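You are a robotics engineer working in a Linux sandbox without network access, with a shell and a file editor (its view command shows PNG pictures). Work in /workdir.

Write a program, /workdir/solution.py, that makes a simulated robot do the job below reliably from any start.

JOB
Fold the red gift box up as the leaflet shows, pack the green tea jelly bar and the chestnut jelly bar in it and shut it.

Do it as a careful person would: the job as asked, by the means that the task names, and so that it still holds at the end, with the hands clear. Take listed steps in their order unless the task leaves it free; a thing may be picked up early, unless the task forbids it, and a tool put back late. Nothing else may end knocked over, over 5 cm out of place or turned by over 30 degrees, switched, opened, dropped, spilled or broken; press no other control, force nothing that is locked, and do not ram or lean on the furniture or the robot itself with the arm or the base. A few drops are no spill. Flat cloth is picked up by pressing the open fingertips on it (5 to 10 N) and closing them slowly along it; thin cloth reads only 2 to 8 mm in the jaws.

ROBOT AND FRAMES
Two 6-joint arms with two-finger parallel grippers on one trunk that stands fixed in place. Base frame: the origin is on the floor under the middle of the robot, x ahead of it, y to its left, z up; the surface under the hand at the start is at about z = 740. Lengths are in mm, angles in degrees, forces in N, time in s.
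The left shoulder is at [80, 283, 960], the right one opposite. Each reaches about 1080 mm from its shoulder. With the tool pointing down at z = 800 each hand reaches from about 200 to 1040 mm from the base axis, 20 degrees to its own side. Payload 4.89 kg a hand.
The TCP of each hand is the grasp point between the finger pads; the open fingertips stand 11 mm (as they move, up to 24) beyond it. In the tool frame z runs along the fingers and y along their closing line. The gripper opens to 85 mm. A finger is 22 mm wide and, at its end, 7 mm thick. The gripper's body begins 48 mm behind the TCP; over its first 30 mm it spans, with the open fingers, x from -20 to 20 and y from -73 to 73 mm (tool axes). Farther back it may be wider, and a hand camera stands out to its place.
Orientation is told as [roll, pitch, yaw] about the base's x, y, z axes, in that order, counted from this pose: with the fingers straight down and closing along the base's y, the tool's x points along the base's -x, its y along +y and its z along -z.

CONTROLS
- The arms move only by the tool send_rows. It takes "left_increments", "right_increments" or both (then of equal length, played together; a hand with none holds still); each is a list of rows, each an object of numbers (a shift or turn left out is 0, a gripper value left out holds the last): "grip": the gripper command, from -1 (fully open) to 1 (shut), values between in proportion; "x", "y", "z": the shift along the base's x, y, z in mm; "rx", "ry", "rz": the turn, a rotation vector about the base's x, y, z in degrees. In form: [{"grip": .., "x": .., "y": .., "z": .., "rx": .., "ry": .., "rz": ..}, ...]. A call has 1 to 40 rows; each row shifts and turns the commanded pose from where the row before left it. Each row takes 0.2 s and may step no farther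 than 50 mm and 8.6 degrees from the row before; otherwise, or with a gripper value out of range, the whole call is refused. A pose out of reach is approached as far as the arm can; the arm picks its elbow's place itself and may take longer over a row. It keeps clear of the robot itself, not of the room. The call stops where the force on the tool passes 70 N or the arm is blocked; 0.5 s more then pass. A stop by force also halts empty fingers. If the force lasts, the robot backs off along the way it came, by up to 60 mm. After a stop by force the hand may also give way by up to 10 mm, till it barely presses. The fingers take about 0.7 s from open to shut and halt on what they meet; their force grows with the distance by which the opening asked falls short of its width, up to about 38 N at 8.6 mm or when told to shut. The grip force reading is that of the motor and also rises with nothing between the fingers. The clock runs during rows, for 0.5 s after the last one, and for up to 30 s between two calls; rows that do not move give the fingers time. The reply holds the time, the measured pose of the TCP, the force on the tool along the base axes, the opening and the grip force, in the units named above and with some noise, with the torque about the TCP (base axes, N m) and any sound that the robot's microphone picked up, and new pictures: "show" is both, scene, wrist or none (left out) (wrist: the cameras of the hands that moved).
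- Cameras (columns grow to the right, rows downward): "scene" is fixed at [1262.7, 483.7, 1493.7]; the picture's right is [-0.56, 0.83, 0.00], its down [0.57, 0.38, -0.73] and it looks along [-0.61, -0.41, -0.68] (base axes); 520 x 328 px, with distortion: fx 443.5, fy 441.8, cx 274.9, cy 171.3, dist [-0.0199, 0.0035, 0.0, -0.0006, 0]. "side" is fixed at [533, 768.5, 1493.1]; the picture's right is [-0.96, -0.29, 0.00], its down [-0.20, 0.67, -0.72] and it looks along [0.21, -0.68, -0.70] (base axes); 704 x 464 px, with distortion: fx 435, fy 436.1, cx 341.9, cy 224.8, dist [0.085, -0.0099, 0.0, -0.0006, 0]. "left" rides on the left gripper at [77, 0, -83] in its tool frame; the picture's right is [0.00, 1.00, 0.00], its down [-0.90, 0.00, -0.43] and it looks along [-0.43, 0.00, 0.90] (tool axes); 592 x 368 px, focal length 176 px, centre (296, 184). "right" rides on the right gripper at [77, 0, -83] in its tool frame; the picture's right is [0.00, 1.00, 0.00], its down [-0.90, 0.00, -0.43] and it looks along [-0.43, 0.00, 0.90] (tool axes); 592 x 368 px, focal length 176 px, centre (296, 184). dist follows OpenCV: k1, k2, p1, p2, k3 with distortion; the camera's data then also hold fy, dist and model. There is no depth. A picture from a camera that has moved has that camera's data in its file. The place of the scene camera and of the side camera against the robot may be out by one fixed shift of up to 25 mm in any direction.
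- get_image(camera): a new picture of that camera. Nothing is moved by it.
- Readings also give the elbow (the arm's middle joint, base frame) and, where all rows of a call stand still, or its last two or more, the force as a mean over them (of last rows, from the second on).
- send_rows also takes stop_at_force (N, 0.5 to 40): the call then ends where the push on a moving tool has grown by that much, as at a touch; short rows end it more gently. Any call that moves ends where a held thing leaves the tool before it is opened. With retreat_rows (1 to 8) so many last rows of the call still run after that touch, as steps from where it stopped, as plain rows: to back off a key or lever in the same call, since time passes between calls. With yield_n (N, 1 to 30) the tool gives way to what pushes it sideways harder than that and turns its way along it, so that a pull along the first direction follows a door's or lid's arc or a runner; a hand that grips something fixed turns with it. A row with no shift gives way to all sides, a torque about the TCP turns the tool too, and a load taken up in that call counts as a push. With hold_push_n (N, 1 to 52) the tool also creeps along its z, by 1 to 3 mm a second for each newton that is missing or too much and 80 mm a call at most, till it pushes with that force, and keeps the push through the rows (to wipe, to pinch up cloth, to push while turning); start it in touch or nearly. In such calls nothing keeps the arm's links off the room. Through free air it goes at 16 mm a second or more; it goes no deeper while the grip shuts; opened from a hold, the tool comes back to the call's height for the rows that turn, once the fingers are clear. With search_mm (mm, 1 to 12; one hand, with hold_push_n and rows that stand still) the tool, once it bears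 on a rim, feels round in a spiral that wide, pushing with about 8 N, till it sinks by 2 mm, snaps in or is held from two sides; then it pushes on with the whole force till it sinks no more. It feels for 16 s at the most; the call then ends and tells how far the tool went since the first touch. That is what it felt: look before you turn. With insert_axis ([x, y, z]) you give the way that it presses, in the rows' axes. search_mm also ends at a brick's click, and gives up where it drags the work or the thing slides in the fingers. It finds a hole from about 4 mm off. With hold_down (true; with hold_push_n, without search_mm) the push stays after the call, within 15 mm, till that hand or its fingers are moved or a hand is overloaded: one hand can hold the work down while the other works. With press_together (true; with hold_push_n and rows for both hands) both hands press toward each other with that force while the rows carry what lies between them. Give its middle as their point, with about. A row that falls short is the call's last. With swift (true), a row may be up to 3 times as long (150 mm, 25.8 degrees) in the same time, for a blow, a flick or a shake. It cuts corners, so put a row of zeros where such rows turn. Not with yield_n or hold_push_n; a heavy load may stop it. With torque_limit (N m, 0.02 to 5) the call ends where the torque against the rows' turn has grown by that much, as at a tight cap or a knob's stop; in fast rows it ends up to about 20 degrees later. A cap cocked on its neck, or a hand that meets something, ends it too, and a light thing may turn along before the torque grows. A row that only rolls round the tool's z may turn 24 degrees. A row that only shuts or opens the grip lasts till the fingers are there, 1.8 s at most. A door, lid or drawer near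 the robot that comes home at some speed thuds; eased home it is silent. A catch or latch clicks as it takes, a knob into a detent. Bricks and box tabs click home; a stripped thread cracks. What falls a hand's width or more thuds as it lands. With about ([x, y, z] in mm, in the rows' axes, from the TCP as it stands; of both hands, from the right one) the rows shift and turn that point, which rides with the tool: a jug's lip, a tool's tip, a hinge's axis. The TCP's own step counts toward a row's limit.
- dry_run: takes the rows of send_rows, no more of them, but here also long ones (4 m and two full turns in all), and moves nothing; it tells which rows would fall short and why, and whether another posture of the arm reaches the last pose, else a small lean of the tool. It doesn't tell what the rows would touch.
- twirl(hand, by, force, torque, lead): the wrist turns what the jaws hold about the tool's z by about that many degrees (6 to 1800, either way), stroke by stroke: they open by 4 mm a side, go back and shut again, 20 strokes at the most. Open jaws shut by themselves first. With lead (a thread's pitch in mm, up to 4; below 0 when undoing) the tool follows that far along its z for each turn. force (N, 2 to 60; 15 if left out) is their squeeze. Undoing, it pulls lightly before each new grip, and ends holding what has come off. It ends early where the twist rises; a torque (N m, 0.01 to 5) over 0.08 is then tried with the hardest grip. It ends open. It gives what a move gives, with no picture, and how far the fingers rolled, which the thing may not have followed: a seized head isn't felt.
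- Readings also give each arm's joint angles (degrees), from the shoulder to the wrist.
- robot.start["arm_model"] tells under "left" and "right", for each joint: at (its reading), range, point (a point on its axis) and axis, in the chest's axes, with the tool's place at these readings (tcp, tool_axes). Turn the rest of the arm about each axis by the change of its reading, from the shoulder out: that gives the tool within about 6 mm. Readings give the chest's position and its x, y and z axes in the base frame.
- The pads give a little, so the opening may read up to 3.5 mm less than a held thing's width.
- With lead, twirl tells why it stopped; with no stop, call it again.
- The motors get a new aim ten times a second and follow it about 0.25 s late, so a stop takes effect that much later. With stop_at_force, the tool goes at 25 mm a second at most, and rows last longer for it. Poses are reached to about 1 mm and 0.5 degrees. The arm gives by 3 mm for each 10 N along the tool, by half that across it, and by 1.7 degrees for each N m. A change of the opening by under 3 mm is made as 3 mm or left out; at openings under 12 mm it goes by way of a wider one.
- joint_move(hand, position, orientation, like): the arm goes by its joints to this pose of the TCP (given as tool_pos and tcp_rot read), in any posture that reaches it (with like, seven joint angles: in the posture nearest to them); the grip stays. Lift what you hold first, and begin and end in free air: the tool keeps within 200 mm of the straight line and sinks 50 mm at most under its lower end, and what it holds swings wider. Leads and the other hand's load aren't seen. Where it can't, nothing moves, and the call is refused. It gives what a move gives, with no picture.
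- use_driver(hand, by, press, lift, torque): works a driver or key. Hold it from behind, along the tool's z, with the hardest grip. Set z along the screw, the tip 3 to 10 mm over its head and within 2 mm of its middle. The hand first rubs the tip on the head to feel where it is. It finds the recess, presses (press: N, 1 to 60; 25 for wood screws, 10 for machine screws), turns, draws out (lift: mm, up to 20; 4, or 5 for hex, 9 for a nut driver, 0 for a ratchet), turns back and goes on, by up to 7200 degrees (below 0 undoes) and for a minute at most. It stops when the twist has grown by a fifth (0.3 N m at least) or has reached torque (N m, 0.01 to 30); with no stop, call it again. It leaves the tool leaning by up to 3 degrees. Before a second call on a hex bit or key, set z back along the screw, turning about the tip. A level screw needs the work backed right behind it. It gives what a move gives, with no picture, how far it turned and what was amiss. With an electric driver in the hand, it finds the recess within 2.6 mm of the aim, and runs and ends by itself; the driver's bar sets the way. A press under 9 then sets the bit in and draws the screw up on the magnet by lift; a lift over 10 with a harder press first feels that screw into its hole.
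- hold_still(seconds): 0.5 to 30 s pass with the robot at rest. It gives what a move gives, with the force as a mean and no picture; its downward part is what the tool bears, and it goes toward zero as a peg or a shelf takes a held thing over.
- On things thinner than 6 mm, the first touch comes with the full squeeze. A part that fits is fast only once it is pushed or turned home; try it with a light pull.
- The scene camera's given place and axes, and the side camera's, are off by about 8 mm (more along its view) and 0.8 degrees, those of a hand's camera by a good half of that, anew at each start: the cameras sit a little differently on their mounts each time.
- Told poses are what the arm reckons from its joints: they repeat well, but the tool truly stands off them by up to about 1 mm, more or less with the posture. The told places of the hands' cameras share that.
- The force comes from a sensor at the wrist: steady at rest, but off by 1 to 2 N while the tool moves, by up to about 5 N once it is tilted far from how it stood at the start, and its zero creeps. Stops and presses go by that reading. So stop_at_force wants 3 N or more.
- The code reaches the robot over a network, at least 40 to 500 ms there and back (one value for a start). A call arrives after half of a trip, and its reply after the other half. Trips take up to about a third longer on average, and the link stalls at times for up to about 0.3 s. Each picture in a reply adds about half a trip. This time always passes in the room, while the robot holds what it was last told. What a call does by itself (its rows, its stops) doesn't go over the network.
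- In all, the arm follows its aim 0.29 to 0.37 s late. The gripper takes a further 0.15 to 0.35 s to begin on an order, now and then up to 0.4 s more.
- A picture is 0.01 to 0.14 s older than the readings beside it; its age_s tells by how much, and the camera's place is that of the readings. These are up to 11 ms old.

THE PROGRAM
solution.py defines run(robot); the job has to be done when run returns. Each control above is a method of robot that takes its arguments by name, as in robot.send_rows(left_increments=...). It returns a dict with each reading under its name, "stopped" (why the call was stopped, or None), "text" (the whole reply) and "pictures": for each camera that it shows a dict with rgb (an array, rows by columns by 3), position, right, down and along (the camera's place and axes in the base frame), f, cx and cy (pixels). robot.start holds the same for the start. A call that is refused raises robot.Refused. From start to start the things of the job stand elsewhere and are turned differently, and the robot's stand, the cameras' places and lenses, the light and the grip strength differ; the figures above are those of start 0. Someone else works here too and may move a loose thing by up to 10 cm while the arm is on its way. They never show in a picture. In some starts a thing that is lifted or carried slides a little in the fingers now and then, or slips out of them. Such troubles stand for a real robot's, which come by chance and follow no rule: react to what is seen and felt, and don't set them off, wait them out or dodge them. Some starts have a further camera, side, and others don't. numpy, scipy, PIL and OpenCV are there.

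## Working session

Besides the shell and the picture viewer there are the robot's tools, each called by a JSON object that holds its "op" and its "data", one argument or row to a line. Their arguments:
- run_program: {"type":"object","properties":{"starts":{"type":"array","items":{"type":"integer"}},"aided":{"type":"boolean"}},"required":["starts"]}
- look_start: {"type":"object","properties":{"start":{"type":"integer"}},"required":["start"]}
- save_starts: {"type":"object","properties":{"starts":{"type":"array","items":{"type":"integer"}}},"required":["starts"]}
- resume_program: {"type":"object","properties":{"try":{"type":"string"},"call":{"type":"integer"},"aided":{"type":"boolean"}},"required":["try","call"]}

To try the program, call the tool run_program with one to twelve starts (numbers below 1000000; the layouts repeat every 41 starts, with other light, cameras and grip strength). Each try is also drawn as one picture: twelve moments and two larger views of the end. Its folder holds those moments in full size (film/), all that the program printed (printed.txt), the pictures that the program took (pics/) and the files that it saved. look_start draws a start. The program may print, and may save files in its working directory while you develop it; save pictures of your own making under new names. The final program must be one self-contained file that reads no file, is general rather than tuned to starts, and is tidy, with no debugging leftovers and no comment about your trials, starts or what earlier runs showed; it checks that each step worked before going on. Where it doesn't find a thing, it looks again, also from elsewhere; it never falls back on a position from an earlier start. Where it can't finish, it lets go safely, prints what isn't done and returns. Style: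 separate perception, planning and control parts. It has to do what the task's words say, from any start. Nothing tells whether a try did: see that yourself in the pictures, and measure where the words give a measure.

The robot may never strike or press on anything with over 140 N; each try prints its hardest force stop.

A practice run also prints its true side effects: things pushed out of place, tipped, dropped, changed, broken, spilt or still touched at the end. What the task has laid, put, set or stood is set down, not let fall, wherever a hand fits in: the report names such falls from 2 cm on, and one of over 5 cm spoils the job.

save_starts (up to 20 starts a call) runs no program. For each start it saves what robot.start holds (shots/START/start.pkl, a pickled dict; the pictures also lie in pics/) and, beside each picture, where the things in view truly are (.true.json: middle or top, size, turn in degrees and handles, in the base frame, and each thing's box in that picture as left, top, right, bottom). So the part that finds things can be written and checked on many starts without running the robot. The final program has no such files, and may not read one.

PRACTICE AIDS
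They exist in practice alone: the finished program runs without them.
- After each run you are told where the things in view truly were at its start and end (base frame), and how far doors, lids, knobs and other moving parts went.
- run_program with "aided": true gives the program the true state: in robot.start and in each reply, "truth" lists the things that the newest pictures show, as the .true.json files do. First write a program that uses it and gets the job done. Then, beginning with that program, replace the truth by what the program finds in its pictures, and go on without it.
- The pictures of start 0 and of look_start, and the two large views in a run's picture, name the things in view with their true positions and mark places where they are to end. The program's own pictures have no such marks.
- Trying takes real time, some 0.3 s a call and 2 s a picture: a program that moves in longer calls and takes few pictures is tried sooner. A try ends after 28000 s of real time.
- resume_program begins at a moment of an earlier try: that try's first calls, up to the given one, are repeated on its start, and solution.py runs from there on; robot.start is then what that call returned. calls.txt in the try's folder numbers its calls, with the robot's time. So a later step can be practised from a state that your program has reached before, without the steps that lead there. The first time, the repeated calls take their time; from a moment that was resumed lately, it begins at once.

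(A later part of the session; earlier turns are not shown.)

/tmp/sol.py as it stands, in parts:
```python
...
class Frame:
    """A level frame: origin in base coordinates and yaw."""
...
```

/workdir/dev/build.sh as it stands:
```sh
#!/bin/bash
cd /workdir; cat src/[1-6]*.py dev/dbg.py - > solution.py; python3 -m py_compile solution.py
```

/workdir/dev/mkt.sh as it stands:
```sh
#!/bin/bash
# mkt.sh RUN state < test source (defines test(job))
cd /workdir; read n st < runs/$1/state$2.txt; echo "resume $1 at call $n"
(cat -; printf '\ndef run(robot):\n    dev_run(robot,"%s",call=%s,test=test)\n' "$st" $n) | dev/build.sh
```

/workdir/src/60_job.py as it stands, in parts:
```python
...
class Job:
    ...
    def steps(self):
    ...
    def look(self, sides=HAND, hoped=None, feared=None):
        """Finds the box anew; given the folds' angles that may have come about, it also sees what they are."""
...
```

```bash
cd /workdir; cat src/30_sight.py
```

```text
# ======================================================================================
# Perception: the known shapes are fitted to the outlines that the hand cameras see.
# ======================================================================================

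class View:
    """One picture of a hand's camera, sorted by colour."""

    def __init__(self, hand, picture):
        self.hand = hand
        self.position = vec(*picture["position"])
        self.axes = np.stack([picture[key] for key in ("right", "down", "along")], 1)
        self.focal, self.middle = picture["f"], vec(picture["cx"], picture["cy"]) - 0.5
        self.rgb = np.asarray(picture["rgb"], np.float32)
        red, green, blue = cv2.split(cv2.GaussianBlur(self.rgb, (0, 0), 0.7))
        total = red + green + blue + 30
        blueness = (blue - red) / total
        bluish = blueness[(blueness > 0.01) & (total > 250)]
        blueness -= (np.median(bluish) if len(bluish) > 2000 else 0.08) - 0.1       # takes the colour cast out
        self.masks = {
            "red": ((red - 2 * green + blue) / total > 0.08) & (blueness < -0.12)
            | (red > 235) & (red - green > 14) & (red - blue > 42) & (green < 1.3 * blue),          # in glare
            "green": ((green - red) / total > 0.03) & ((green - blue) / total > 0.06),
            "yellow": ((green - blue) / total > 0.085) & ((green - red) / total < 0.015) & (red < 2 * green - blue)
            | (np.minimum(red, green) > 240) & (green - blue > 45),                                 # in glare
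            "mat": (blueness > 0.045) & (blue > green) & (total > 90),
            "hand": (blueness < 0.005) & (total < 230),
        }

    def camera(self, mount):
        """Place and axes, with the mount's error (a shift and a small turn) taken out."""
        return (self.position + self.axes @ mount[:3],
                self.axes @ Rotation.from_rotvec(mount[3:], degrees=True).as_matrix())

    def project(self, points, mount):
        position, axes = self.camera(mount)
        seen = (points - position) @ axes
        return self.middle + self.focal * seen[..., :2] / np.maximum(seen[..., 2:], 10.0)

    def votes(self, colour):
        """For each pixel: 1 where it shows that colour, -1 where it shows what the thing would hide."""
        behind = self.masks["mat"] if colour == "red" else self.masks["mat"] | self.masks["red"]
        return self.masks[colour].astype(np.float32) - behind


def sample(image, pixels):
    pixels = pixels.astype(np.float32)
    return cv2.remap(image, pixels[..., 0], pixels[..., 1], cv2.INTER_LINEAR)


def paint(shape, outlines):
    """A mask of the convex hulls of the outlines, given as (column, row)."""
    mask = np.zeros(shape, np.uint8)
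    for outline in outlines:
        cv2.fillConvexPoly(mask, cv2.convexHull(np.round(16 * outline).astype(np.int32)), 1, shift=4)
    return mask


def outline_marks(view, outlines, colour, reach):
    """Looks for the thing's edge across its expected outline.

    Gives for each edge point found the corners it lies between, how far between them, the outline's
    normal and the point itself; and at how many places the outline was looked for.
    """
    covered = paint(view.rgb.shape[:2], outlines).astype(np.float32)
    ends, shares, normals, first = [], [], [], 0
    for outline in outlines:
        hull = cv2.convexHull(outline.astype(np.float32), returnPoints=False)[:, 0]
        for a, b in zip(hull, np.roll(hull, -1)):
            along = outline[b] - outline[a]
            length = np.linalg.norm(along)
            if 5 < length < 1000:
                for share in np.linspace(2.5 / length, 1 - 2.5 / length, int(length / 3)):
                    ends.append((first + a, first + b))
                    shares.append([share])
                    normals.append(vec(along[1], -along[0]) / length)
        first += len(outline)
    ends, shares = np.array(ends, int).reshape(-1, 2), np.reshape(shares, (-1, 1))
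    normals, corners = np.reshape(normals, (-1, 2)), np.concatenate(outlines)
    points = corners[ends[:, 0]] * (1 - shares) + corners[ends[:, 1]] * shares
    free = np.all((points > 4) & (points < vec(*covered.shape[::-1]) - 5), 1)
    if not free.any():
        return ends[free], shares[free], normals[free], points[free], 0
    free &= sample(covered, points[:, None] + normals[:, None] * vec(1.8, 3, 5)[:, None]).max(1) < 0.5
    ends, shares, normals, points = ends[free], shares[free], normals[free], points[free]
    if not free.any():
        return ends, shares, normals, points, 0

    steps = np.arange(-reach - 2.5, reach + 2.6, 0.5)
    lines = points[:, None] + normals[:, None] * steps[:, None]
    shown, hand = view.masks[colour], view.masks["hand"]
    votes = sample(shown.astype(np.float32) - (~shown & ~hand), lines)
    beyond = sample((~shown & (~hand | view.masks["red"])).astype(np.float32), lines) > 0.6
    tint = sample(view.rgb @ TINTS[colour].astype(np.float32), lines)
    inner, outer = slice(None, -10), slice(10, None)
    drop = (tint[:, 3:-7] - tint[:, 7:-3]) * (votes[:, inner] > 0.5) * beyond[:, outer]
    best = np.argmax(drop * (1 - 0.4 * np.abs(steps[5:-5]) / reach), 1)
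    found = drop[np.arange(len(best)), best] > 10
    edge = np.take_along_axis(tint, best[:, None] + np.arange(11), 1)
    inside = np.clip((edge - edge[:, -1:]) / np.maximum(edge[:, :1] - edge[:, -1:], 1), 0, 1)
    offsets = steps[best] + 0.5 * (inside.sum(1) - 0.5)
    marks = ends, shares, normals, points + normals * offsets[:, None]
    return (*(values[found] for values in marks), int(np.count_nonzero(np.all(votes[:, (0, -1)], 1))))


TINTS = {"red": vec(1, 0, -1), "green": vec(-0.5, 1, -0.5), "yellow": vec(0, 1, -1)}
CELL = 4.0                              # of the maps of the table top


def map_cells(middle, reach):
    """A square of points on the table top, rows along x and columns along y."""
    steps = np.arange(-int(reach / CELL), int(reach / CELL) + 1) * CELL
    return middle + np.stack([*np.meshgrid(steps, steps, indexing="ij"), np.zeros((len(steps),) * 2)], -1)


class Eyes:
    """Finds the table, the box and the bars; knows the table's height and how the cameras sit."""

    def __init__(self, table_height):
        self.height = table_height
        self.mounts = {hand: np.zeros(6) for hand in HAND.values()}
        self.agreement = 0.0            # of the last outline fitted

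    def _mapped(self, view, image, cells):
        return sample(image.astype(np.float32), view.project(cells, self.mounts[view.hand]))

    def _outlines(self, view, parts, frame):
        return [view.project(frame.to_base(part), self.mounts[view.hand]) for part in parts]

    def search(self, views, parts, colour, middle, reach, yaws, within=None):
        """The frame, up to `reach` from the middle, whose shape covers most of that colour."""
        middle, shapes = vec(*middle[:2], self.height), {}
        for view in views:
            camera = view.camera(self.mounts[view.hand])[0] - middle
            for yaw in yaws:
                turned = [part @ turn(yaw).T for part in parts]
                shapes[view, yaw] = [(camera + (part - camera) * camera[2] / (camera[2] - part[:, 2:]))[:, 1::-1] / CELL
                                     for part in turned]
        half = min(150, int(max(np.abs(outline).max() for shape in shapes.values() for outline in shape)) + 1)
        cells = map_cells(middle, reach + half * CELL)
        maps = {view: self._mapped(view, view.votes(colour), cells) for view in views}
        places = cells[half:-half, half:-half]
        best = 0.0, None
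        for yaw in yaws:
            stencils = {view: paint((2 * half + 1,) * 2, [outline + half for outline in shapes[view, yaw]])
                        for view in views}
            scores = sum(cv2.matchTemplate(maps[view], stencil.astype(np.float32), cv2.TM_CCORR)
                         for view, stencil in stencils.items())
            if within:
                scores = scores * within(places)
            if scores.max() > best[0]:
                best = scores.max(), Frame(places[np.unravel_index(scores.argmax(), scores.shape)], yaw)
        return best[1]

    def _fit(self, views, colour, model, values, spreads, reaches):
        """Adjusts the values of model(values) -> (parts in the base frame, mounts) to the edges seen.

        Gives them with the share of the visible outline that agrees.
        """
        first, values, agreeing, tried = vec(*values), vec(*values), 0, 0
        for reach in reaches:
            parts, mounts = model(values)
            marks = [outline_marks(view, [view.project(part, mounts[view.hand]) for part in parts], colour, reach)
                     for view in views]

            def misses(trial):
                parts, mounts = model(trial)
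                corners, gaps = np.concatenate(parts), []
                for view, (ends, shares, normals, points, _) in zip(views, marks):
                    pixels = view.project(corners, mounts[view.hand])
                    expected = pixels[ends[:, 0]] * (1 - shares) + pixels[ends[:, 1]] * shares
                    gaps.append(np.sum((expected - points) * normals, 1))
                return np.concatenate(gaps)

            gaps = misses(values)
            slopes = np.stack([(misses(values + 0.05 * unit) - gaps) / 0.05 for unit in np.eye(len(values))], 1)
            step, stiffness = np.zeros(len(values)), 1 / vec(*spreads) ** 2
            for _ in range(8):
                weights = 1 / (1 + ((gaps + slopes @ step) * 6 / reach) ** 2)
                step = -np.linalg.solve(slopes.T @ (slopes * weights[:, None]) + np.diag(stiffness),
                                        slopes.T @ (gaps * weights) + stiffness * (values - first))
            values = values + step
            agreeing, tried = np.count_nonzero(np.abs(gaps + slopes @ step) < 1.2), sum(m[-1] for m in marks)
        return values, agreeing / max(tried, 25)

    def calibrate(self, views, frame, felt=False):
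        """Learns the cameras' mounts and, unless it was felt, the table's height from the flat blank."""
        flat = box_parts({})

        def model(values):
            placed = Frame((*values[:2], values[3]), values[2])
            return [placed.to_base(part) for part in flat], dict(zip(HAND.values(), values[4:].reshape(2, 6)))

        values = [*frame.origin[:2], frame.yaw, self.height, *np.concatenate(list(self.mounts.values()))]
        spreads = [100, 100, 30, 0.01 if felt else 20] + 2 * [3, 3, 3, 0.4, 0.4, 0.4]
        values, agreement = self._fit(views, "red", model, values, spreads, (12, 8, 5, 3, 3))
        if agreement < 0.65:
            return None
        self.height, self.mounts = values[3], model(values)[1]
        return Frame((*values[:2], self.height), values[2])

    def refine(self, views, shape, colour, frame, folds, loose=(), play=0.01):
        """Fits the frame and the folds named; gives None where the outline does not agree.

        Play in the height makes up for the camera's error along its view, which tells from close by.
        """
        def model(values):
            placed = Frame(values[:3], values[3])
            return [placed.to_base(part) for part in shape({**folds, **dict(zip(loose, values[4:]))})], self.mounts

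        values = [*frame.origin[:2], self.height, frame.yaw] + [folds.get(name, 0.0) for name in loose]
        spreads = [30, 30, play, 10] + [2] * len(loose)
        values, self.agreement = self._fit(views, colour, model, values, spreads, (8, 5, 3, 3))
        if self.agreement < 0.55 or abs(values[2] - self.height) > 8:
            return None
        folds.update(zip(loose, values[4:]))
        return Frame((*values[:2], self.height), values[3])

    def _likeliest_angle(self, views, frame, folds, name):
        """Tries a fold at all angles; keeps the expected one unless the pictures speak against it."""
        expected, votes = folds.get(name, 0.0), [view.votes("red") for view in views]

        def score(angle):
            parts = box_parts({**folds, name: angle})
            return sum(float(np.sum(vote * paint(vote.shape, self._outlines(view, parts, frame))))
                       for view, vote in zip(views, votes)) - 1.5 * abs(angle - expected)
        return max([expected, *range(-50 if "ear" in name else 0, 131, 10)], key=score)

    def box(self, views, frame, folds, unsure=()):
        """Finds the box near where it was; corrects the angles in `folds` that are named as unsure."""
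        for reach, yaws in ((24, range(-6, 7, 3)), (140, range(-45, 46, 3))):
            found = self.search(views, box_parts(folds), "red", frame.origin, reach, frame.yaw + vec(*yaws))
            if found is None:
                continue
            angles = dict(folds)
            found = self.refine(views, box_parts, "red", found, angles) or found
            for name in unsure:
                angles[name] = self._likeliest_angle(views, found, angles, name)
            found = self.refine(views, box_parts, "red", found, angles, unsure)
            if found and (self.agreement > 0.8 or reach > 100):
                folds.update(angles)
                return found
        return None

    def bar(self, views, colour, middle, reach, within=None, rough=False):
        """Finds a bar that lies flat or, if rough, just where its colour is."""
        yaws = np.arange(-180, 0, 7.5)
        found = self.search(views, bar_parts(), colour, middle, reach, yaws, within)
        found = found and self.search(views, bar_parts(), colour, found.origin, 60, yaws, within)
        return found if rough else found and self.refine(views, bar_parts, colour, found, {}, play=1.0)

    def table(self, views, blank):
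        """Maps the free part of the table top: the mat, and what lies flat or small on it."""
        middle = vec(700, 0, self.height)
        cells = map_cells(middle, 720)
        mat = np.max([self._mapped(view, view.masks["mat"], cells) for view in views], 0) > 0.5
        mat = ndimage.binary_opening(mat, iterations=2)
        free = mat | (paint(mat.shape, [(blank.to_base(part) - cells[0, 0])[:, 1::-1] / CELL
                                        for part in box_parts({})]) > 0)
        labels, _ = ndimage.label(ndimage.binary_closing(free, iterations=2))
        free = labels == np.bincount(labels[labels > 0], minlength=1).argmax()
        free = ndimage.binary_fill_holes(ndimage.binary_closing(free, np.ones((13, 13))))
        return Table(cells[0, 0], free)


class Table:
    """Where on the table top there is room."""

    def __init__(self, corner, free):
        self.corner = corner
        self.clearance = CELL * ndimage.distance_transform_edt(np.pad(free, 1))[1:-1, 1:-1]
        starts = free.argmax(0)
        first = int(np.median(starts[free.any(0)]))
        self.near = corner[0] + CELL * first
        beyond = ~free[first + 40:]
        self.ends = np.where(free[first + 40], self.near + CELL * (39 + beyond.argmax(0)), np.inf)

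    def _index(self, values, axis):
        return np.clip(np.round((values - self.corner[axis]) / CELL).astype(int), 0, len(self.ends) - 1)

    def room(self, points):
        """How far points lie from the table's edge and from what stands on it."""
        return self.clearance[self._index(points[..., 0], 0), self._index(points[..., 1], 1)]

    def far(self, ys):
        """How far along x the table is free at each y."""
        return self.ends[self._index(ys, 1)]
```

```bash
cd /workdir; tail -12 runs/087_start3009/solution.py | cut -c1-200; sed -n 300,316p runs/071_start3009/calls.txt | cut -c1-160; cut -c1-200 runs/087_start3009/log.txt
```

```text
            print('FAILED',i,what,e,'call',spy.n); LOG.write(f'FAILED {e}\n'); break
        if i==0: LOG.write(f"  height {job.eyes.height:.1f} near {job.table.near} places {job.places.tray.origin} {job.places.lid.origin} {job.places.shut.origin} {job.eyes.mounts}\n")
    LOG.close()
def test(job):
    job.box=Frame((560,1,job.eyes.height),-83)
    job.folds.update({"front wall":89,"wall top":87,"inner wall":92,"left side":89,"right side":89,"left front ear":90,"right front ear":90,"left wing":90,"right wing":90,"flap":60,"back wall":35,"lid
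    job.look()
    for what,step in job.steps()[11:]:
        LOG.write(f"== {what}\n"); step()

def run(robot):
    dev_run(robot,"eJzt099r1XUcx/Gd/Thuy2aLpptGCBF4tRY1UiocnsLo1KCRQoXYzvY9ndG2Y2fngENTK/Yrvlf5MULoIukml3+ABZ1TkqE3yygvKkIIAkMKhkj0gzo7Z9Y8zeii92ufU88HouK+fs/r/dQdqj8yXVdT8oLbFEZTwdCzqawL147mRvaMd+4eS
300 655.7 s send_rows
301 656.0 s get_image
302 660.4 s send_rows
303 663.9 s send_rows
304 672.5 s send_rows
305 673.8 s send_rows
306 675.6 s send_rows
307 677.7 s send_rows
308 679.3 s send_rows
309 682.8 s send_rows
310 683.1 s get_image
311 683.6 s get_image
312 686.7 s send_rows
313 687.0 s get_image
314 687.5 s get_image
315 690.6 s send_rows
316 692.5 s send_rows
129 t=685.3 l[3] [579.5, 125.0, 975.9] F[0.2, -0.8, -0.7] g0.0/22.3 r[3] [579.9, -118.2, 976.4] F[1.3, 0.3, 0.3] g0.0/22.8 stops so far: 1, the hardest at 73 N
130 get_image {'camera': 'left'}
131 get_image {'camera': 'right'}
  look131 none 
132 t=690.8 l[14] [573.1, 220.0, 1130.8] F[-0.2, 0.3, -1.1] g85.1/0.1 r[14] [573.7, -220.2, 1130.2] F[-0.9, 0.7, -0.6] g85.1/0.1 stops so far: 1, the hardest at 73 N
133 get_image {'camera': 'left'}
134 get_image {'camera': 'right'}
  look134 none 
135 t=694.9 l[6] [474.2, 329.9, 1130.3] F[0.0, -0.2, -0.8] g85.1/0.1 r[6] [473.7, -329.4, 1130.2] F[-0.3, 0.3, 0.3] g85.1/0.0 stops so far: 1, the hardest at 73 N
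136 get_image {'camera': 'left'}
137 get_image {'camera': 'right'}
  look137 none 
138 t=699.2 l[7] [684.1, 300.0, 1130.1] F[-0.4, -0.1, -0.5] g85.1/0.0 r[7] [685.2, -300.2, 1130.0] F[-0.9, 1.1, 0.3] g85.1/0.1 stops so far: 1, the hardest at 73 N
139 get_image {'camera': 'left'}
140 get_image {'camera': 'right'}
  look140 none 
```

```bash
cd /workdir; dev/mkt.sh 072_start3009 6 <<'EOF'
def test(job):
    job.box=Frame((560,1,job.eyes.height),-86)
    job.folds.update({"front wall":89,"wall top":87,"inner wall":92,"left side":89,"right side":89,"left front ear":90,"right front ear":90,"left wing":88,"right wing":88,"flap":58,"back wall":0,"lid":0})
    try:
        try: job.look(hoped={"back wall":35,"lid":0})
        except Failed as e:
            LOG.write(f"first look failed {e}\n"); job.folds["back wall"]=26; job.box=Frame((564,-3,job.eyes.height),-83)
        LOG.write(str(job.folds)+"\n")
        for what,step in job.steps()[11:]:
            LOG.write(f"== {what}\n"); step()
    except Failed as e:
        print("FAILED",e); LOG.write(f"FAILED {e}\n")
EOF
```

```text
resume 072_start3009 at call 128
```

{"op": "resume_program", "data": {
  "try": "071_start3009",
  "call": 311
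}}

```text
start 3009: the program ran to its end; ended at 877 s after 95 calls; force stops 0; side effects: none; picture: runs/088_start3009/film.png
truly, at the start (base frame, mm): red gift box middle [652.0, -103.0, 741.0], turned 175.0 degrees; green tea jelly bar middle [778.0, 272.0, 751.0], turned -6.0 degrees; red gift box inside top [652.0, -104.0, 742.0], turned 175.0 degrees; chestnut jelly bar middle [565.0, -388.0, 753.0], turned -122.0 degrees; red gift box inner wall middle [666.0, 43.0, 741.0], turned to -0.0 degrees (shut 90.0, open 0.0); red gift box lid middle [636.0, -280.0, 741.0], turned to 0.0 degrees (shut 90.0, open 0.0); red gift box lid flap middle [628.0, -363.0, 741.0], turned to -0.1 degrees (shut 90.0, open 0.0); red gift box wall top middle [664.0, 15.0, 741.0], turned to -0.0 degrees (shut 90.0, open 0.0); red gift box right lid wing middle [529.0, -274.0, 741.0], turned to 0.0 degrees (shut 90.0, open 0.0); red gift box front wall middle [661.0, -13.0, 741.0], turned to -0.0 degrees (shut 90.0, open 0.0); red gift box left lid wing middle [742.0, -294.0, 741.0], turned to 0.0 degrees (shut 90.0, open 0.0); red gift box back wall middle [644.0, -194.0, 741.0], turned to -0.0 degrees (shut 90.0, open 0.0); red gift box right front ear middle [545.0, -1.0, 741.0], turned to 0.0 degrees (shut 90.0, open 0.0); red gift box right back ear middle [528.0, -182.0, 741.0], turned to 0.0 degrees (shut 90.0, open 0.0); red gift box left front ear middle [777.0, -23.0, 741.0], turned to -0.0 degrees (shut 90.0, open 0.0); red gift box left back ear middle [760.0, -204.0, 741.0], turned to 0.0 degrees (shut 90.0, open 0.0)
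truly, at the end (base frame, mm): red gift box middle [585.0, -4.0, 741.0], turned -85.0 degrees; red gift box inside top [586.0, -3.0, 742.0], turned -85.0 degrees; chestnut jelly bar middle [590.0, -38.0, 753.0], turned -85.0 degrees; red gift box right lid wing middle [595.0, -91.0, 773.0], turned to 88.0 degrees (shut 90.0, open 0.0); red gift box left lid wing middle [580.0, 84.0, 773.0], turned to 88.0 degrees (shut 90.0, open 0.0); red gift box right side middle [593.0, -95.0, 767.0], turned to 89.3 degrees (shut 90.0, open 0.0); red gift box left side middle [577.0, 87.0, 767.0], turned to 89.3 degrees (shut 90.0, open 0.0); red gift box right front ear middle [529.0, -71.0, 767.0], turned to 89.6 degrees (shut 90.0, open 0.0); red gift box left back ear middle [642.0, 65.0, 767.0], turned to 89.8 degrees (shut 90.0, open 0.0); red gift box wall top middle [523.0, -9.0, 793.0], turned to 87.3 degrees (shut 90.0, open 0.0); red gift box lid middle [591.0, -3.0, 792.0], turned to 92.6 degrees (shut 90.0, open 0.0); red gift box right back ear middle [653.0, -61.0, 767.0], turned to 89.8 degrees (shut 90.0, open 0.0); red gift box lid flap middle [529.0, -9.0, 770.0], turned to 87.3 degrees (shut 90.0, open 0.0); red gift box inner wall middle [526.0, -9.0, 768.0], turned to 91.9 degrees (shut 90.0, open 0.0); red gift box front wall middle [521.0, -9.0, 767.0], turned to 89.5 degrees (shut 90.0, open 0.0); red gift box back wall middle [650.0, 2.0, 767.0], turned to 87.9 degrees (shut 90.0, open 0.0)
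truly, parts that move: red gift box inner wall turns from 90 (shut) to 0 (open) degrees: -0 at the start, -0 to 111.1 on the way, 91.9 at the end; red gift box lid turns from 90 (shut) to 0 (open) degrees: 0 at the start, -2 to 92.6 on the way, 92.6 at the end; red gift box lid flap turns from 90 (shut) to 0 (open) degrees: -0.1 at the start, -0.1 to 107.4 on the way, 87.3 at the end; red gift box wall top turns from 90 (shut) to 0 (open) degrees: -0 at the start, -0 to 88.8 on the way, 87.3 at the end; red gift box right lid wing turns from 90 (shut) to 0 (open) degrees: 0 at the start, 0 to 88 on the way, 88 at the end; red gift box front wall turns from 90 (shut) to 0 (open) degrees: -0 at the start, -0 to 90.5 on the way, 89.5 at the end; red gift box left lid wing turns from 90 (shut) to 0 (open) degrees: 0 at the start, 0 to 88 on the way, 88 at the end; red gift box back wall turns from 90 (shut) to 0 (open) degrees: -0 at the start, -0 to 90.5 on the way, 87.9 at the end
```

```bash
cd /workdir; grep -E "look|==|FAILED|bar|\{" runs/088_start3009/log.txt | cut -c1-260; cat runs/088_start3009/printed.txt | head
```

```text
130 get_image {'camera': 'left'}
131 get_image {'camera': 'right'}
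  look131 [563.9  -2.2] -83.0 a=0.74 BW=25 LID=-1
  look131 [538.3  -5.2] -83.0 a=0.59 BW=17 LID=5
{'left side': 89, 'left front ear': 90, 'left back ear': np.float64(89.39411120178896), 'right side': 89, 'right front ear': 90, 'right back ear': np.float64(89.98533990197065), 'front wall': 89, 'wall top': 87, 'inner wall': 92, 'left wing': 88, 'right wing':
== see that the tabs have held
133 get_image {'camera': 'left'}
134 get_image {'camera': 'right'}
  look134 [563.4  -2.1] -82.9 a=0.90 FW=51
  look134 [563.8  -2. ] -83.0 a=0.93 FW=54
  look134 [563.4  -2.1] -82.9 a=0.90 FW=51
137 get_image {'camera': 'right'}
  look137 [563.8  -2. ] -83.0 a=0.92 
144 get_image {'camera': 'right'}
  look144 [582.6  -1.7] -84.2 a=0.88 
158 get_image {'camera': 'left'}
159 get_image {'camera': 'right'}
  look159 [585.3  -2. ] -84.3 a=0.86 FW=89 WT=87 IW=92 LS=88 RS=90
  look159 [585.7  -2. ] -84.2 a=0.86 FW=89 WT=36 IW=72 LS=88 RS=90
  look159 [585.7  -2. ] -84.3 a=0.86 FW=89 WT=36 IW=72 LS=88 RS=90
== pack the green tea jelly bar
161 get_image {'camera': 'left'}
162 get_image {'camera': 'right'}
  look162 [585.4  -2. ] -84.3 a=0.84 
165 get_image {'camera': 'left'}
  bar165 green [778.  272.6] -5.6 a=0.86
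167 get_image {'camera': 'left'}
  bar167 green [777.9 272.4] -5.6 a=0.81
177 get_image {'camera': 'left'}
178 get_image {'camera': 'right'}
  look178 [585.7  -2. ] -84.3 a=0.82 
181 get_image {'camera': 'left'}
  bar181 green [585.7  32.5] -84.5 a=2.57
== pack the chestnut jelly bar
183 get_image {'camera': 'left'}
184 get_image {'camera': 'right'}
  look184 [585.8  -1.9] -84.3 a=0.82 
187 get_image {'camera': 'right'}
  bar187 yellow [ 568.3 -478.8] -90.0 a=0.80
189 get_image {'camera': 'right'}
  bar189 yellow [ 564.7 -478.6] -90.0 a=1.00
199 get_image {'camera': 'left'}
200 get_image {'camera': 'right'}
  look200 [585.8  -1.8] -84.3 a=0.83 
203 get_image {'camera': 'right'}
  bar203 green [586.2  35.6] -84.2 a=2.22
  bar203 yellow [594.3 -35.3] -84.4 a=1.36
== shut the lid
205 get_image {'camera': 'left'}
206 get_image {'camera': 'right'}
  look206 [585.6  -2.1] -84.4 a=0.84 
219 get_image {'camera': 'left'}
220 get_image {'camera': 'right'}
  look220 [585.1  -2.4] -85.0 a=0.98 BW=87 LID=91 FL=88
  look220 none BW=48 LID=34 FL=48
  look220 none BW=25 LID=-1 FL=58
222 get_image {'camera': 'left'}
223 get_image {'camera': 'right'}
```

```bash
cd /workdir; cat src/*.py > solution.py; python3 -m py_compile solution.py; cp solution.py dev/solution_089.py; rm -rf dev/src_089; cp -r src dev/src_089; grep -c dbg solution.py
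```

```text
0
```

{"op": "run_program", "data": {
  "starts": [3010,3011,3012,3013,3014,3015,3016,3017,3018,3019]
}}

```text
start 3010: the program ran to its end; ended at 752 s after 342 calls; force stops 0; side effects: none; picture: runs/089_start3010/film.png
truly, at the start (base frame, mm): red gift box middle [691.0, 18.0, 741.0], turned 119.0 degrees; green tea jelly bar middle [662.0, 312.0, 751.0], turned 49.0 degrees; red gift box inside top [690.0, 18.0, 742.0], turned 119.0 degrees; chestnut jelly bar middle [600.0, -334.0, 751.0], turned 125.0 degrees; red gift box left lid wing middle [583.0, -162.0, 741.0], turned to 0.0 degrees (shut 90.0, open 0.0); red gift box left back ear middle [668.0, -127.0, 741.0], turned to 0.0 degrees (shut 90.0, open 0.0); red gift box lid middle [535.0, -67.0, 741.0], turned to 0.0 degrees (shut 90.0, open 0.0); red gift box lid flap middle [462.0, -106.0, 741.0], turned to -0.0 degrees (shut 90.0, open 0.0); red gift box back wall middle [611.0, -25.0, 741.0], turned to -0.0 degrees (shut 90.0, open 0.0); red gift box left side middle [747.0, -84.0, 741.0], turned to -0.0 degrees (shut 90.0, open 0.0); red gift box right side middle [635.0, 121.0, 741.0], turned to -0.0 degrees (shut 90.0, open 0.0); red gift box right back ear middle [556.0, 78.0, 741.0], turned to 0.0 degrees (shut 90.0, open 0.0); red gift box right front ear middle [715.0, 165.0, 741.0], turned to -0.0 degrees (shut 90.0, open 0.0); red gift box right lid wing middle [480.0, 26.0, 741.0], turned to 0.0 degrees (shut 90.0, open 0.0); red gift box left front ear middle [827.0, -40.0, 741.0], turned to -0.0 degrees (shut 90.0, open 0.0); red gift box front wall middle [770.0, 62.0, 741.0], turned to -0.0 degrees (shut 90.0, open 0.0)
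truly, at the end (base frame, mm): red gift box middle [570.0, 0.0, 741.0], turned -94.0 degrees; red gift box inside top [571.0, -1.0, 742.0], turned -94.0 degrees; chestnut jelly bar middle [569.0, -37.0, 753.0], turned 87.0 degrees; red gift box left lid wing middle [577.0, 87.0, 773.0], turned to 88.0 degrees (shut 90.0, open 0.0); red gift box right lid wing middle [566.0, -89.0, 773.0], turned to 88.0 degrees (shut 90.0, open 0.0); red gift box left side middle [575.0, 91.0, 767.0], turned to 89.3 degrees (shut 90.0, open 0.0); red gift box right side middle [564.0, -92.0, 767.0], turned to 89.3 degrees (shut 90.0, open 0.0); red gift box right back ear middle [628.0, -68.0, 767.0], turned to 89.7 degrees (shut 90.0, open 0.0); red gift box left front ear middle [511.0, 65.0, 767.0], turned to 89.6 degrees (shut 90.0, open 0.0); red gift box left back ear middle [635.0, 59.0, 767.0], turned to 90.3 degrees (shut 90.0, open 0.0); red gift box lid middle [575.0, -1.0, 792.0], turned to 92.3 degrees (shut 90.0, open 0.0); red gift box wall top middle [507.0, 3.0, 793.0], turned to 86.6 degrees (shut 90.0, open 0.0); red gift box lid flap middle [513.0, 3.0, 770.0], turned to 87.7 degrees (shut 90.0, open 0.0); red gift box back wall middle [635.0, -5.0, 767.0], turned to 88.3 degrees (shut 90.0, open 0.0); red gift box inner wall middle [510.0, 3.0, 768.0], turned to 92.6 degrees (shut 90.0, open 0.0); red gift box front wall middle [505.0, 4.0, 767.0], turned to 89.5 degrees (shut 90.0, open 0.0)
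truly, parts that move: red gift box left lid wing turns from 90 (shut) to 0 (open) degrees: 0 at the start, 0 to 88 on the way, 88 at the end; red gift box left back ear turns from 90 (shut) to 0 (open) degrees: 0 at the start, -35.9 to 90.3 on the way, 90.3 at the end; red gift box lid turns from 90 (shut) to 0 (open) degrees: 0 at the start, -1.4 to 92.3 on the way, 92.3 at the end; red gift box lid flap turns from 90 (shut) to 0 (open) degrees: -0 at the start, -0 to 110.6 on the way, 87.7 at the end; red gift box back wall turns from 90 (shut) to 0 (open) degrees: -0 at the start, -0.4 to 90.5 on the way, 88.3 at the end; red gift box left side turns from 90 (shut) to 0 (open) degrees: -0 at the start, -0 to 89.3 on the way, 89.3 at the end; red gift box right side turns from 90 (shut) to 0 (open) degrees: -0 at the start, -0 to 89.3 on the way, 89.3 at the end; red gift box right back ear turns from 90 (shut) to 0 (open) degrees: 0 at the start, -33.9 to 90.1 on the way, 89.7 at the end
Backing off: the edge did not come up
The box is folded, both bars are in it and the lid is shut.

start 3011: the program ran to its end; ended at 663 s after 315 calls; force stops 0; side effects: none; picture: runs/089_start3011/film.png
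truly, at the start (base frame, mm): red gift box middle [751.0, -21.0, 741.0], turned 6.0 degrees; green tea jelly bar middle [624.0, 299.0, 751.0], turned -140.0 degrees; red gift box inside top [751.0, -20.0, 742.0], turned 6.0 degrees; chestnut jelly bar middle [755.0, -274.0, 751.0], turned 103.0 degrees; red gift box inner wall middle [766.0, -167.0, 741.0], turned to -0.0 degrees (shut 90.0, open 0.0); red gift box wall top middle [763.0, -140.0, 741.0], turned to -0.0 degrees (shut 90.0, open 0.0); red gift box left front ear middle [644.0, -123.0, 741.0], turned to -0.0 degrees (shut 90.0, open 0.0); red gift box front wall middle [760.0, -111.0, 741.0], turned to -0.0 degrees (shut 90.0, open 0.0); red gift box right front ear middle [876.0, -101.0, 741.0], turned to -0.0 degrees (shut 90.0, open 0.0); red gift box left lid wing middle [627.0, 149.0, 741.0], turned to 0.0 degrees (shut 90.0, open 0.0); red gift box lid flap middle [726.0, 238.0, 741.0], turned to -0.0 degrees (shut 90.0, open 0.0); red gift box left side middle [635.0, -32.0, 741.0], turned to -0.0 degrees (shut 90.0, open 0.0); red gift box lid middle [734.0, 156.0, 741.0], turned to 0.0 degrees (shut 90.0, open 0.0); green plug middle [830.0, -586.0, 747.0], turned -90.0 degrees; red gift box left back ear middle [626.0, 57.0, 741.0], turned to 0.0 degrees (shut 90.0, open 0.0); red gift box right side middle [868.0, -10.0, 741.0], turned to -0.0 degrees (shut 90.0, open 0.0)
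truly, at the end (base frame, mm): red gift box middle [563.0, 0.0, 741.0], turned -93.0 degrees; green tea jelly bar middle [566.0, 34.0, 753.0], turned -94.0 degrees; red gift box inside top [564.0, 0.0, 742.0], turned -93.0 degrees; chestnut jelly bar middle [566.0, -36.0, 753.0], turned 87.0 degrees; red gift box left lid wing middle [570.0, 88.0, 773.0], turned to 88.0 degrees (shut 90.0, open 0.0); red gift box right lid wing middle [561.0, -88.0, 773.0], turned to 88.0 degrees (shut 90.0, open 0.0); red gift box right back ear middle [622.0, -67.0, 767.0], turned to 89.7 degrees (shut 90.0, open 0.0); red gift box left back ear middle [629.0, 60.0, 767.0], turned to 89.7 degrees (shut 90.0, open 0.0); red gift box left side middle [568.0, 91.0, 767.0], turned to 89.3 degrees (shut 90.0, open 0.0); red gift box right side middle [558.0, -91.0, 767.0], turned to 89.3 degrees (shut 90.0, open 0.0); red gift box lid middle [569.0, 0.0, 792.0], turned to 92.7 degrees (shut 90.0, open 0.0); red gift box back wall middle [629.0, -3.0, 767.0], turned to 87.8 degrees (shut 90.0, open 0.0); red gift box left front ear middle [504.0, 66.0, 767.0], turned to 89.6 degrees (shut 90.0, open 0.0); red gift box right front ear middle [497.0, -58.0, 767.0], turned to 89.6 degrees (shut 90.0, open 0.0); red gift box wall top middle [501.0, 4.0, 793.0], turned to 87.1 degrees (shut 90.0, open 0.0)
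truly, parts that move: red gift box inner wall turns from 90 (shut) to 0 (open) degrees: -0 at the start, -0 to 125.3 on the way, 92.1 at the end; red gift box wall top turns from 90 (shut) to 0 (open) degrees: -0 at the start, -0.4 to 88.9 on the way, 87.1 at the end; red gift box left front ear turns from 90 (shut) to 0 (open) degrees: -0 at the start, -32.5 to 140.8 on the way, 89.6 at the end; red gift box front wall turns from 90 (shut) to 0 (open) degrees: -0 at the start, -0.2 to 90.5 on the way, 89.5 at the end; red gift box right front ear turns from 90 (shut) to 0 (open) degrees: -0 at the start, -32.4 to 139.8 on the way, 89.6 at the end; red gift box left lid wing turns from 90 (shut) to 0 (open) degrees: 0 at the start, 0 to 88 on the way, 88 at the end; red gift box lid flap turns from 90 (shut) to 0 (open) degrees: -0 at the start, -0 to 107.9 on the way, 87.2 at the end; red gift box left side turns from 90 (shut) to 0 (open) degrees: -0 at the start, -0 to 91.1 on the way, 89.3 at the end
The box is folded, both bars are in it and the lid is shut.

start 3012: the program ran to its end; ended at 724 s after 311 calls; force stops 0; side effects: none; picture: runs/089_start3012/film.png
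truly, at the start (base frame, mm): red gift box middle [721.0, 146.0, 741.0], turned 100.0 degrees; green tea jelly bar middle [813.0, 426.0, 751.0], turned -7.0 degrees; red gift box inside top [719.0, 146.0, 742.0], turned 100.0 degrees; chestnut jelly bar middle [758.0, -68.0, 751.0], turned -157.0 degrees; red gift box left lid wing middle [560.0, 10.0, 741.0], turned to 0.0 degrees (shut 90.0, open 0.0); red gift box right back ear middle [612.0, 246.0, 741.0], turned to 0.0 degrees (shut 90.0, open 0.0); red gift box left back ear middle [651.0, 16.0, 741.0], turned to 0.0 degrees (shut 90.0, open 0.0); red gift box right side middle [701.0, 262.0, 741.0], turned to -0.0 degrees (shut 90.0, open 0.0); red gift box right lid wing middle [524.0, 222.0, 741.0], turned to 0.0 degrees (shut 90.0, open 0.0); red gift box lid middle [545.0, 117.0, 741.0], turned to 0.0 degrees (shut 90.0, open 0.0); red gift box lid flap middle [464.0, 103.0, 741.0], turned to -0.0 degrees (shut 90.0, open 0.0); red gift box left side middle [740.0, 31.0, 741.0], turned to -0.0 degrees (shut 90.0, open 0.0); red gift box right front ear middle [791.0, 276.0, 741.0], turned to -0.0 degrees (shut 90.0, open 0.0); red gift box back wall middle [631.0, 131.0, 741.0], turned to -0.0 degrees (shut 90.0, open 0.0)
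truly, at the end (base frame, mm): red gift box middle [562.0, -1.0, 741.0], turned -94.0 degrees; green tea jelly bar middle [565.0, 37.0, 753.0], turned 87.0 degrees; red gift box inside top [564.0, -1.0, 742.0], turned -94.0 degrees; chestnut jelly bar middle [565.0, -36.0, 753.0], turned 86.0 degrees; red gift box left lid wing middle [571.0, 87.0, 773.0], turned to 88.0 degrees (shut 90.0, open 0.0); red gift box right back ear middle [620.0, -69.0, 767.0], turned to 89.5 degrees (shut 90.0, open 0.0); red gift box right lid wing middle [559.0, -89.0, 773.0], turned to 88.0 degrees (shut 90.0, open 0.0); red gift box left side middle [569.0, 90.0, 767.0], turned to 89.3 degrees (shut 90.0, open 0.0); red gift box right side middle [556.0, -92.0, 767.0], turned to 89.3 degrees (shut 90.0, open 0.0); red gift box lid middle [568.0, -1.0, 793.0], turned to 92.6 degrees (shut 90.0, open 0.0); red gift box back wall middle [628.0, -5.0, 767.0], turned to 87.7 degrees (shut 90.0, open 0.0); red gift box left front ear middle [505.0, 66.0, 767.0], turned to 89.6 degrees (shut 90.0, open 0.0); red gift box right front ear middle [496.0, -58.0, 767.0], turned to 89.6 degrees (shut 90.0, open 0.0); red gift box wall top middle [500.0, 4.0, 793.0], turned to 86.7 degrees (shut 90.0, open 0.0)
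truly, parts that move: red gift box left lid wing turns from 90 (shut) to 0 (open) degrees: 0 at the start, 0 to 88 on the way, 88 at the end; red gift box right back ear turns from 90 (shut) to 0 (open) degrees: 0 at the start, -33.7 to 90.1 on the way, 89.5 at the end; red gift box left back ear turns from 90 (shut) to 0 (open) degrees: 0 at the start, -34.7 to 90.1 on the way, 89.5 at the end; red gift box right side turns from 90 (shut) to 0 (open) degrees: -0 at the start, -0 to 89.3 on the way, 89.3 at the end; red gift box right lid wing turns from 90 (shut) to 0 (open) degrees: 0 at the start, 0 to 89.8 on the way, 88 at the end; red gift box lid turns from 90 (shut) to 0 (open) degrees: 0 at the start, -1.5 to 92.6 on the way, 92.6 at the end; red gift box lid flap turns from 90 (shut) to 0 (open) degrees: -0 at the start, -0 to 107.2 on the way, 87.3 at the end; red gift box left side turns from 90 (shut) to 0 (open) degrees: -0 at the start, -0 to 89.3 on the way, 89.3 at the end
The box is folded, both bars are in it and the lid is shut.

start 3013: the program ran to its end; ended at 731 s after 327 calls; force stops 0; side effects: none; picture: runs/089_start3013/film.png
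truly, at the start (base frame, mm): red gift box middle [832.0, -123.0, 741.0], turned 58.0 degrees; green tea jelly bar middle [759.0, 221.0, 751.0], turned -156.0 degrees; red gift box inside top [831.0, -122.0, 742.0], turned 58.0 degrees; chestnut jelly bar middle [835.0, -398.0, 751.0], turned -157.0 degrees; red gift box left back ear middle [694.0, -173.0, 741.0], turned to 0.0 degrees (shut 90.0, open 0.0); red gift box left lid wing middle [622.0, -116.0, 741.0], turned to 0.0 degrees (shut 90.0, open 0.0); red gift box right lid wing middle [737.0, 65.0, 741.0], turned to 0.0 degrees (shut 90.0, open 0.0); red gift box left side middle [770.0, -222.0, 741.0], turned to -0.0 degrees (shut 90.0, open 0.0); red gift box lid flap middle [612.0, 17.0, 741.0], turned to -0.0 degrees (shut 90.0, open 0.0); red gift box lid middle [682.0, -28.0, 741.0], turned to 0.0 degrees (shut 90.0, open 0.0); red gift box left front ear middle [847.0, -270.0, 741.0], turned to -0.0 degrees (shut 90.0, open 0.0); red gift box back wall middle [756.0, -74.0, 741.0], turned to -0.0 degrees (shut 90.0, open 0.0); red gift box right back ear middle [819.0, 24.0, 741.0], turned to 0.0 degrees (shut 90.0, open 0.0); red gift box front wall middle [909.0, -171.0, 741.0], turned to -0.0 degrees (shut 90.0, open 0.0); red gift box right side middle [895.0, -24.0, 741.0], turned to -0.0 degrees (shut 90.0, open 0.0); red gift box wall top middle [933.0, -186.0, 741.0], turned to -0.0 degrees (shut 90.0, open 0.0)
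truly, at the end (base frame, mm): red gift box middle [563.0, -2.0, 741.0], turned -93.0 degrees; red gift box inside top [564.0, -2.0, 742.0], turned -93.0 degrees; chestnut jelly bar middle [564.0, -38.0, 753.0], turned 88.0 degrees; red gift box left back ear middle [628.0, 58.0, 767.0], turned to 89.6 degrees (shut 90.0, open 0.0); red gift box left lid wing middle [570.0, 86.0, 772.0], turned to 88.0 degrees (shut 90.0, open 0.0); red gift box right lid wing middle [561.0, -91.0, 772.0], turned to 88.0 degrees (shut 90.0, open 0.0); red gift box left side middle [567.0, 89.0, 767.0], turned to 89.4 degrees (shut 90.0, open 0.0); red gift box right side middle [559.0, -93.0, 767.0], turned to 89.4 degrees (shut 90.0, open 0.0); red gift box lid middle [569.0, -3.0, 792.0], turned to 93.5 degrees (shut 90.0, open 0.0); red gift box back wall middle [629.0, -5.0, 767.0], turned to 87.8 degrees (shut 90.0, open 0.0)
truly, parts that move: red gift box left back ear turns from 90 (shut) to 0 (open) degrees: 0 at the start, -32.6 to 168.7 on the way, 89.6 at the end; red gift box left lid wing turns from 90 (shut) to 0 (open) degrees: 0 at the start, 0 to 88 on the way, 88 at the end; red gift box right lid wing turns from 90 (shut) to 0 (open) degrees: 0 at the start, 0 to 90.3 on the way, 88 at the end; red gift box left side turns from 90 (shut) to 0 (open) degrees: -0 at the start, -0 to 89.4 on the way, 89.4 at the end; red gift box lid flap turns from 90 (shut) to 0 (open) degrees: -0 at the start, -0 to 108.8 on the way, 86.4 at the end; red gift box lid turns from 90 (shut) to 0 (open) degrees: 0 at the start, -1.3 to 93.5 on the way, 93.5 at the end; red gift box left front ear turns from 90 (shut) to 0 (open) degrees: -0 at the start, -32.1 to 139.5 on the way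, 89.6 at the end; red gift box back wall turns from 90 (shut) to 0 (open) degrees: -0 at the start, -0.6 to 90.5 on the way, 87.8 at the end
The box is folded, both bars are in it and the lid is shut.

start 3014: the program ran to its end; ended at 767 s after 437 calls; force stops 0; side effects: none; picture: runs/089_start3014/film.png
truly, at the start (base frame, mm): red gift box middle [788.0, -35.0, 741.0], turned 38.0 degrees; green tea jelly bar middle [688.0, 282.0, 751.0], turned 104.0 degrees; red gift box inside top [787.0, -34.0, 742.0], turned 38.0 degrees; chestnut jelly bar middle [649.0, -288.0, 751.0], turned 174.0 degrees; red gift box lid flap middle [629.0, 171.0, 741.0], turned to -0.0 degrees (shut 90.0, open 0.0); red gift box left front ear middle [752.0, -179.0, 741.0], turned to -0.0 degrees (shut 90.0, open 0.0); red gift box left side middle [695.0, -107.0, 741.0], turned to -0.0 degrees (shut 90.0, open 0.0); red gift box left lid wing middle [592.0, 42.0, 741.0], turned to 0.0 degrees (shut 90.0, open 0.0); red gift box lid middle [679.0, 105.0, 741.0], turned to 0.0 degrees (shut 90.0, open 0.0); red gift box left back ear middle [641.0, -36.0, 741.0], turned to 0.0 degrees (shut 90.0, open 0.0); red gift box right lid wing middle [762.0, 173.0, 741.0], turned to 0.0 degrees (shut 90.0, open 0.0); red gift box front wall middle [843.0, -107.0, 741.0], turned to -0.0 degrees (shut 90.0, open 0.0); red gift box back wall middle [733.0, 36.0, 741.0], turned to -0.0 degrees (shut 90.0, open 0.0); red gift box wall top middle [861.0, -130.0, 741.0], turned to -0.0 degrees (shut 90.0, open 0.0); red gift box inner wall middle [878.0, -152.0, 741.0], turned to -0.0 degrees (shut 90.0, open 0.0)
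truly, at the end (base frame, mm): red gift box middle [568.0, 4.0, 741.0], turned -92.0 degrees; green tea jelly bar middle [573.0, 40.0, 753.0], turned 88.0 degrees; red gift box inside top [569.0, 4.0, 742.0], turned -92.0 degrees; chestnut jelly bar middle [567.0, -29.0, 753.0], turned 88.0 degrees; red gift box left back ear middle [633.0, 66.0, 767.0], turned to 89.5 degrees (shut 90.0, open 0.0); red gift box left lid wing middle [572.0, 92.0, 773.0], turned to 88.0 degrees (shut 90.0, open 0.0); red gift box right back ear middle [628.0, -62.0, 767.0], turned to 89.6 degrees (shut 90.0, open 0.0); red gift box left side middle [571.0, 96.0, 767.0], turned to 89.2 degrees (shut 90.0, open 0.0); red gift box right lid wing middle [566.0, -84.0, 773.0], turned to 88.0 degrees (shut 90.0, open 0.0); red gift box right side middle [564.0, -87.0, 767.0], turned to 89.2 degrees (shut 90.0, open 0.0); red gift box lid middle [572.0, 4.0, 793.0], turned to 91.3 degrees (shut 90.0, open 0.0); red gift box back wall middle [633.0, 2.0, 767.0], turned to 88.8 degrees (shut 90.0, open 0.0); red gift box left front ear middle [508.0, 69.0, 767.0], turned to 89.6 degrees (shut 90.0, open 0.0)
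truly, parts that move: red gift box lid flap turns from 90 (shut) to 0 (open) degrees: -0 at the start, -0 to 109.3 on the way, 88.7 at the end; red gift box left front ear turns from 90 (shut) to 0 (open) degrees: -0 at the start, -29.5 to 139 on the way, 89.6 at the end; red gift box left side turns from 90 (shut) to 0 (open) degrees: -0 at the start, -0 to 90.5 on the way, 89.2 at the end; red gift box left lid wing turns from 90 (shut) to 0 (open) degrees: 0 at the start, 0 to 88 on the way, 88 at the end; red gift box lid turns from 90 (shut) to 0 (open) degrees: 0 at the start, -1.4 to 91.3 on the way, 91.3 at the end; red gift box left back ear turns from 90 (shut) to 0 (open) degrees: 0 at the start, -29.4 to 90.1 on the way, 89.5 at the end; red gift box right lid wing turns from 90 (shut) to 0 (open) degrees: 0 at the start, 0 to 90.8 on the way, 88 at the end; red gift box front wall turns from 90 (shut) to 0 (open) degrees: -0 at the start, -0.1 to 90.7 on the way, 89.5 at the end
Backing off: the chestnut jelly bar is not where it was
Backing off: the chestnut jelly bar is not where it was
Backing off: the chestnut jelly bar is not where it was
Backing off: the chestnut jelly bar is not where it was
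Backing off: the chestnut jelly bar is not where it was
The box is folded, both bars are in it and the lid is shut.

start 3015: the program ran to its end; ended at 667 s after 287 calls; force stops 0; side effects: none; picture: runs/089_start3015/film.png
truly, at the start (base frame, mm): red gift box middle [651.0, -139.0, 741.0], turned -10.0 degrees; green tea jelly bar middle [726.0, 308.0, 751.0], turned -14.0 degrees; red gift box inside top [651.0, -138.0, 742.0], turned -10.0 degrees; chestnut jelly bar middle [716.0, -414.0, 751.0], turned -20.0 degrees; red gift box inner wall middle [627.0, -284.0, 741.0], turned to -0.0 degrees (shut 90.0, open 0.0); red gift box wall top middle [631.0, -256.0, 741.0], turned to -0.0 degrees (shut 90.0, open 0.0); red gift box front wall middle [636.0, -228.0, 741.0], turned to -0.0 degrees (shut 90.0, open 0.0); red gift box left front ear middle [521.0, -210.0, 741.0], turned to -0.0 degrees (shut 90.0, open 0.0); red gift box right front ear middle [751.0, -248.0, 741.0], turned to -0.0 degrees (shut 90.0, open 0.0); red gift box left lid wing middle [575.0, 57.0, 741.0], turned to 0.0 degrees (shut 90.0, open 0.0); red gift box left side middle [536.0, -119.0, 741.0], turned to -0.0 degrees (shut 90.0, open 0.0); red gift box lid flap middle [694.0, 118.0, 741.0], turned to -0.0 degrees (shut 90.0, open 0.0); red gift box lid middle [680.0, 36.0, 741.0], turned to 0.0 degrees (shut 90.0, open 0.0); red gift box left back ear middle [551.0, -31.0, 741.0], turned to 0.0 degrees (shut 90.0, open 0.0); red gift box right side middle [767.0, -158.0, 741.0], turned to -0.0 degrees (shut 90.0, open 0.0); red gift box back wall middle [666.0, -49.0, 741.0], turned to -0.0 degrees (shut 90.0, open 0.0)
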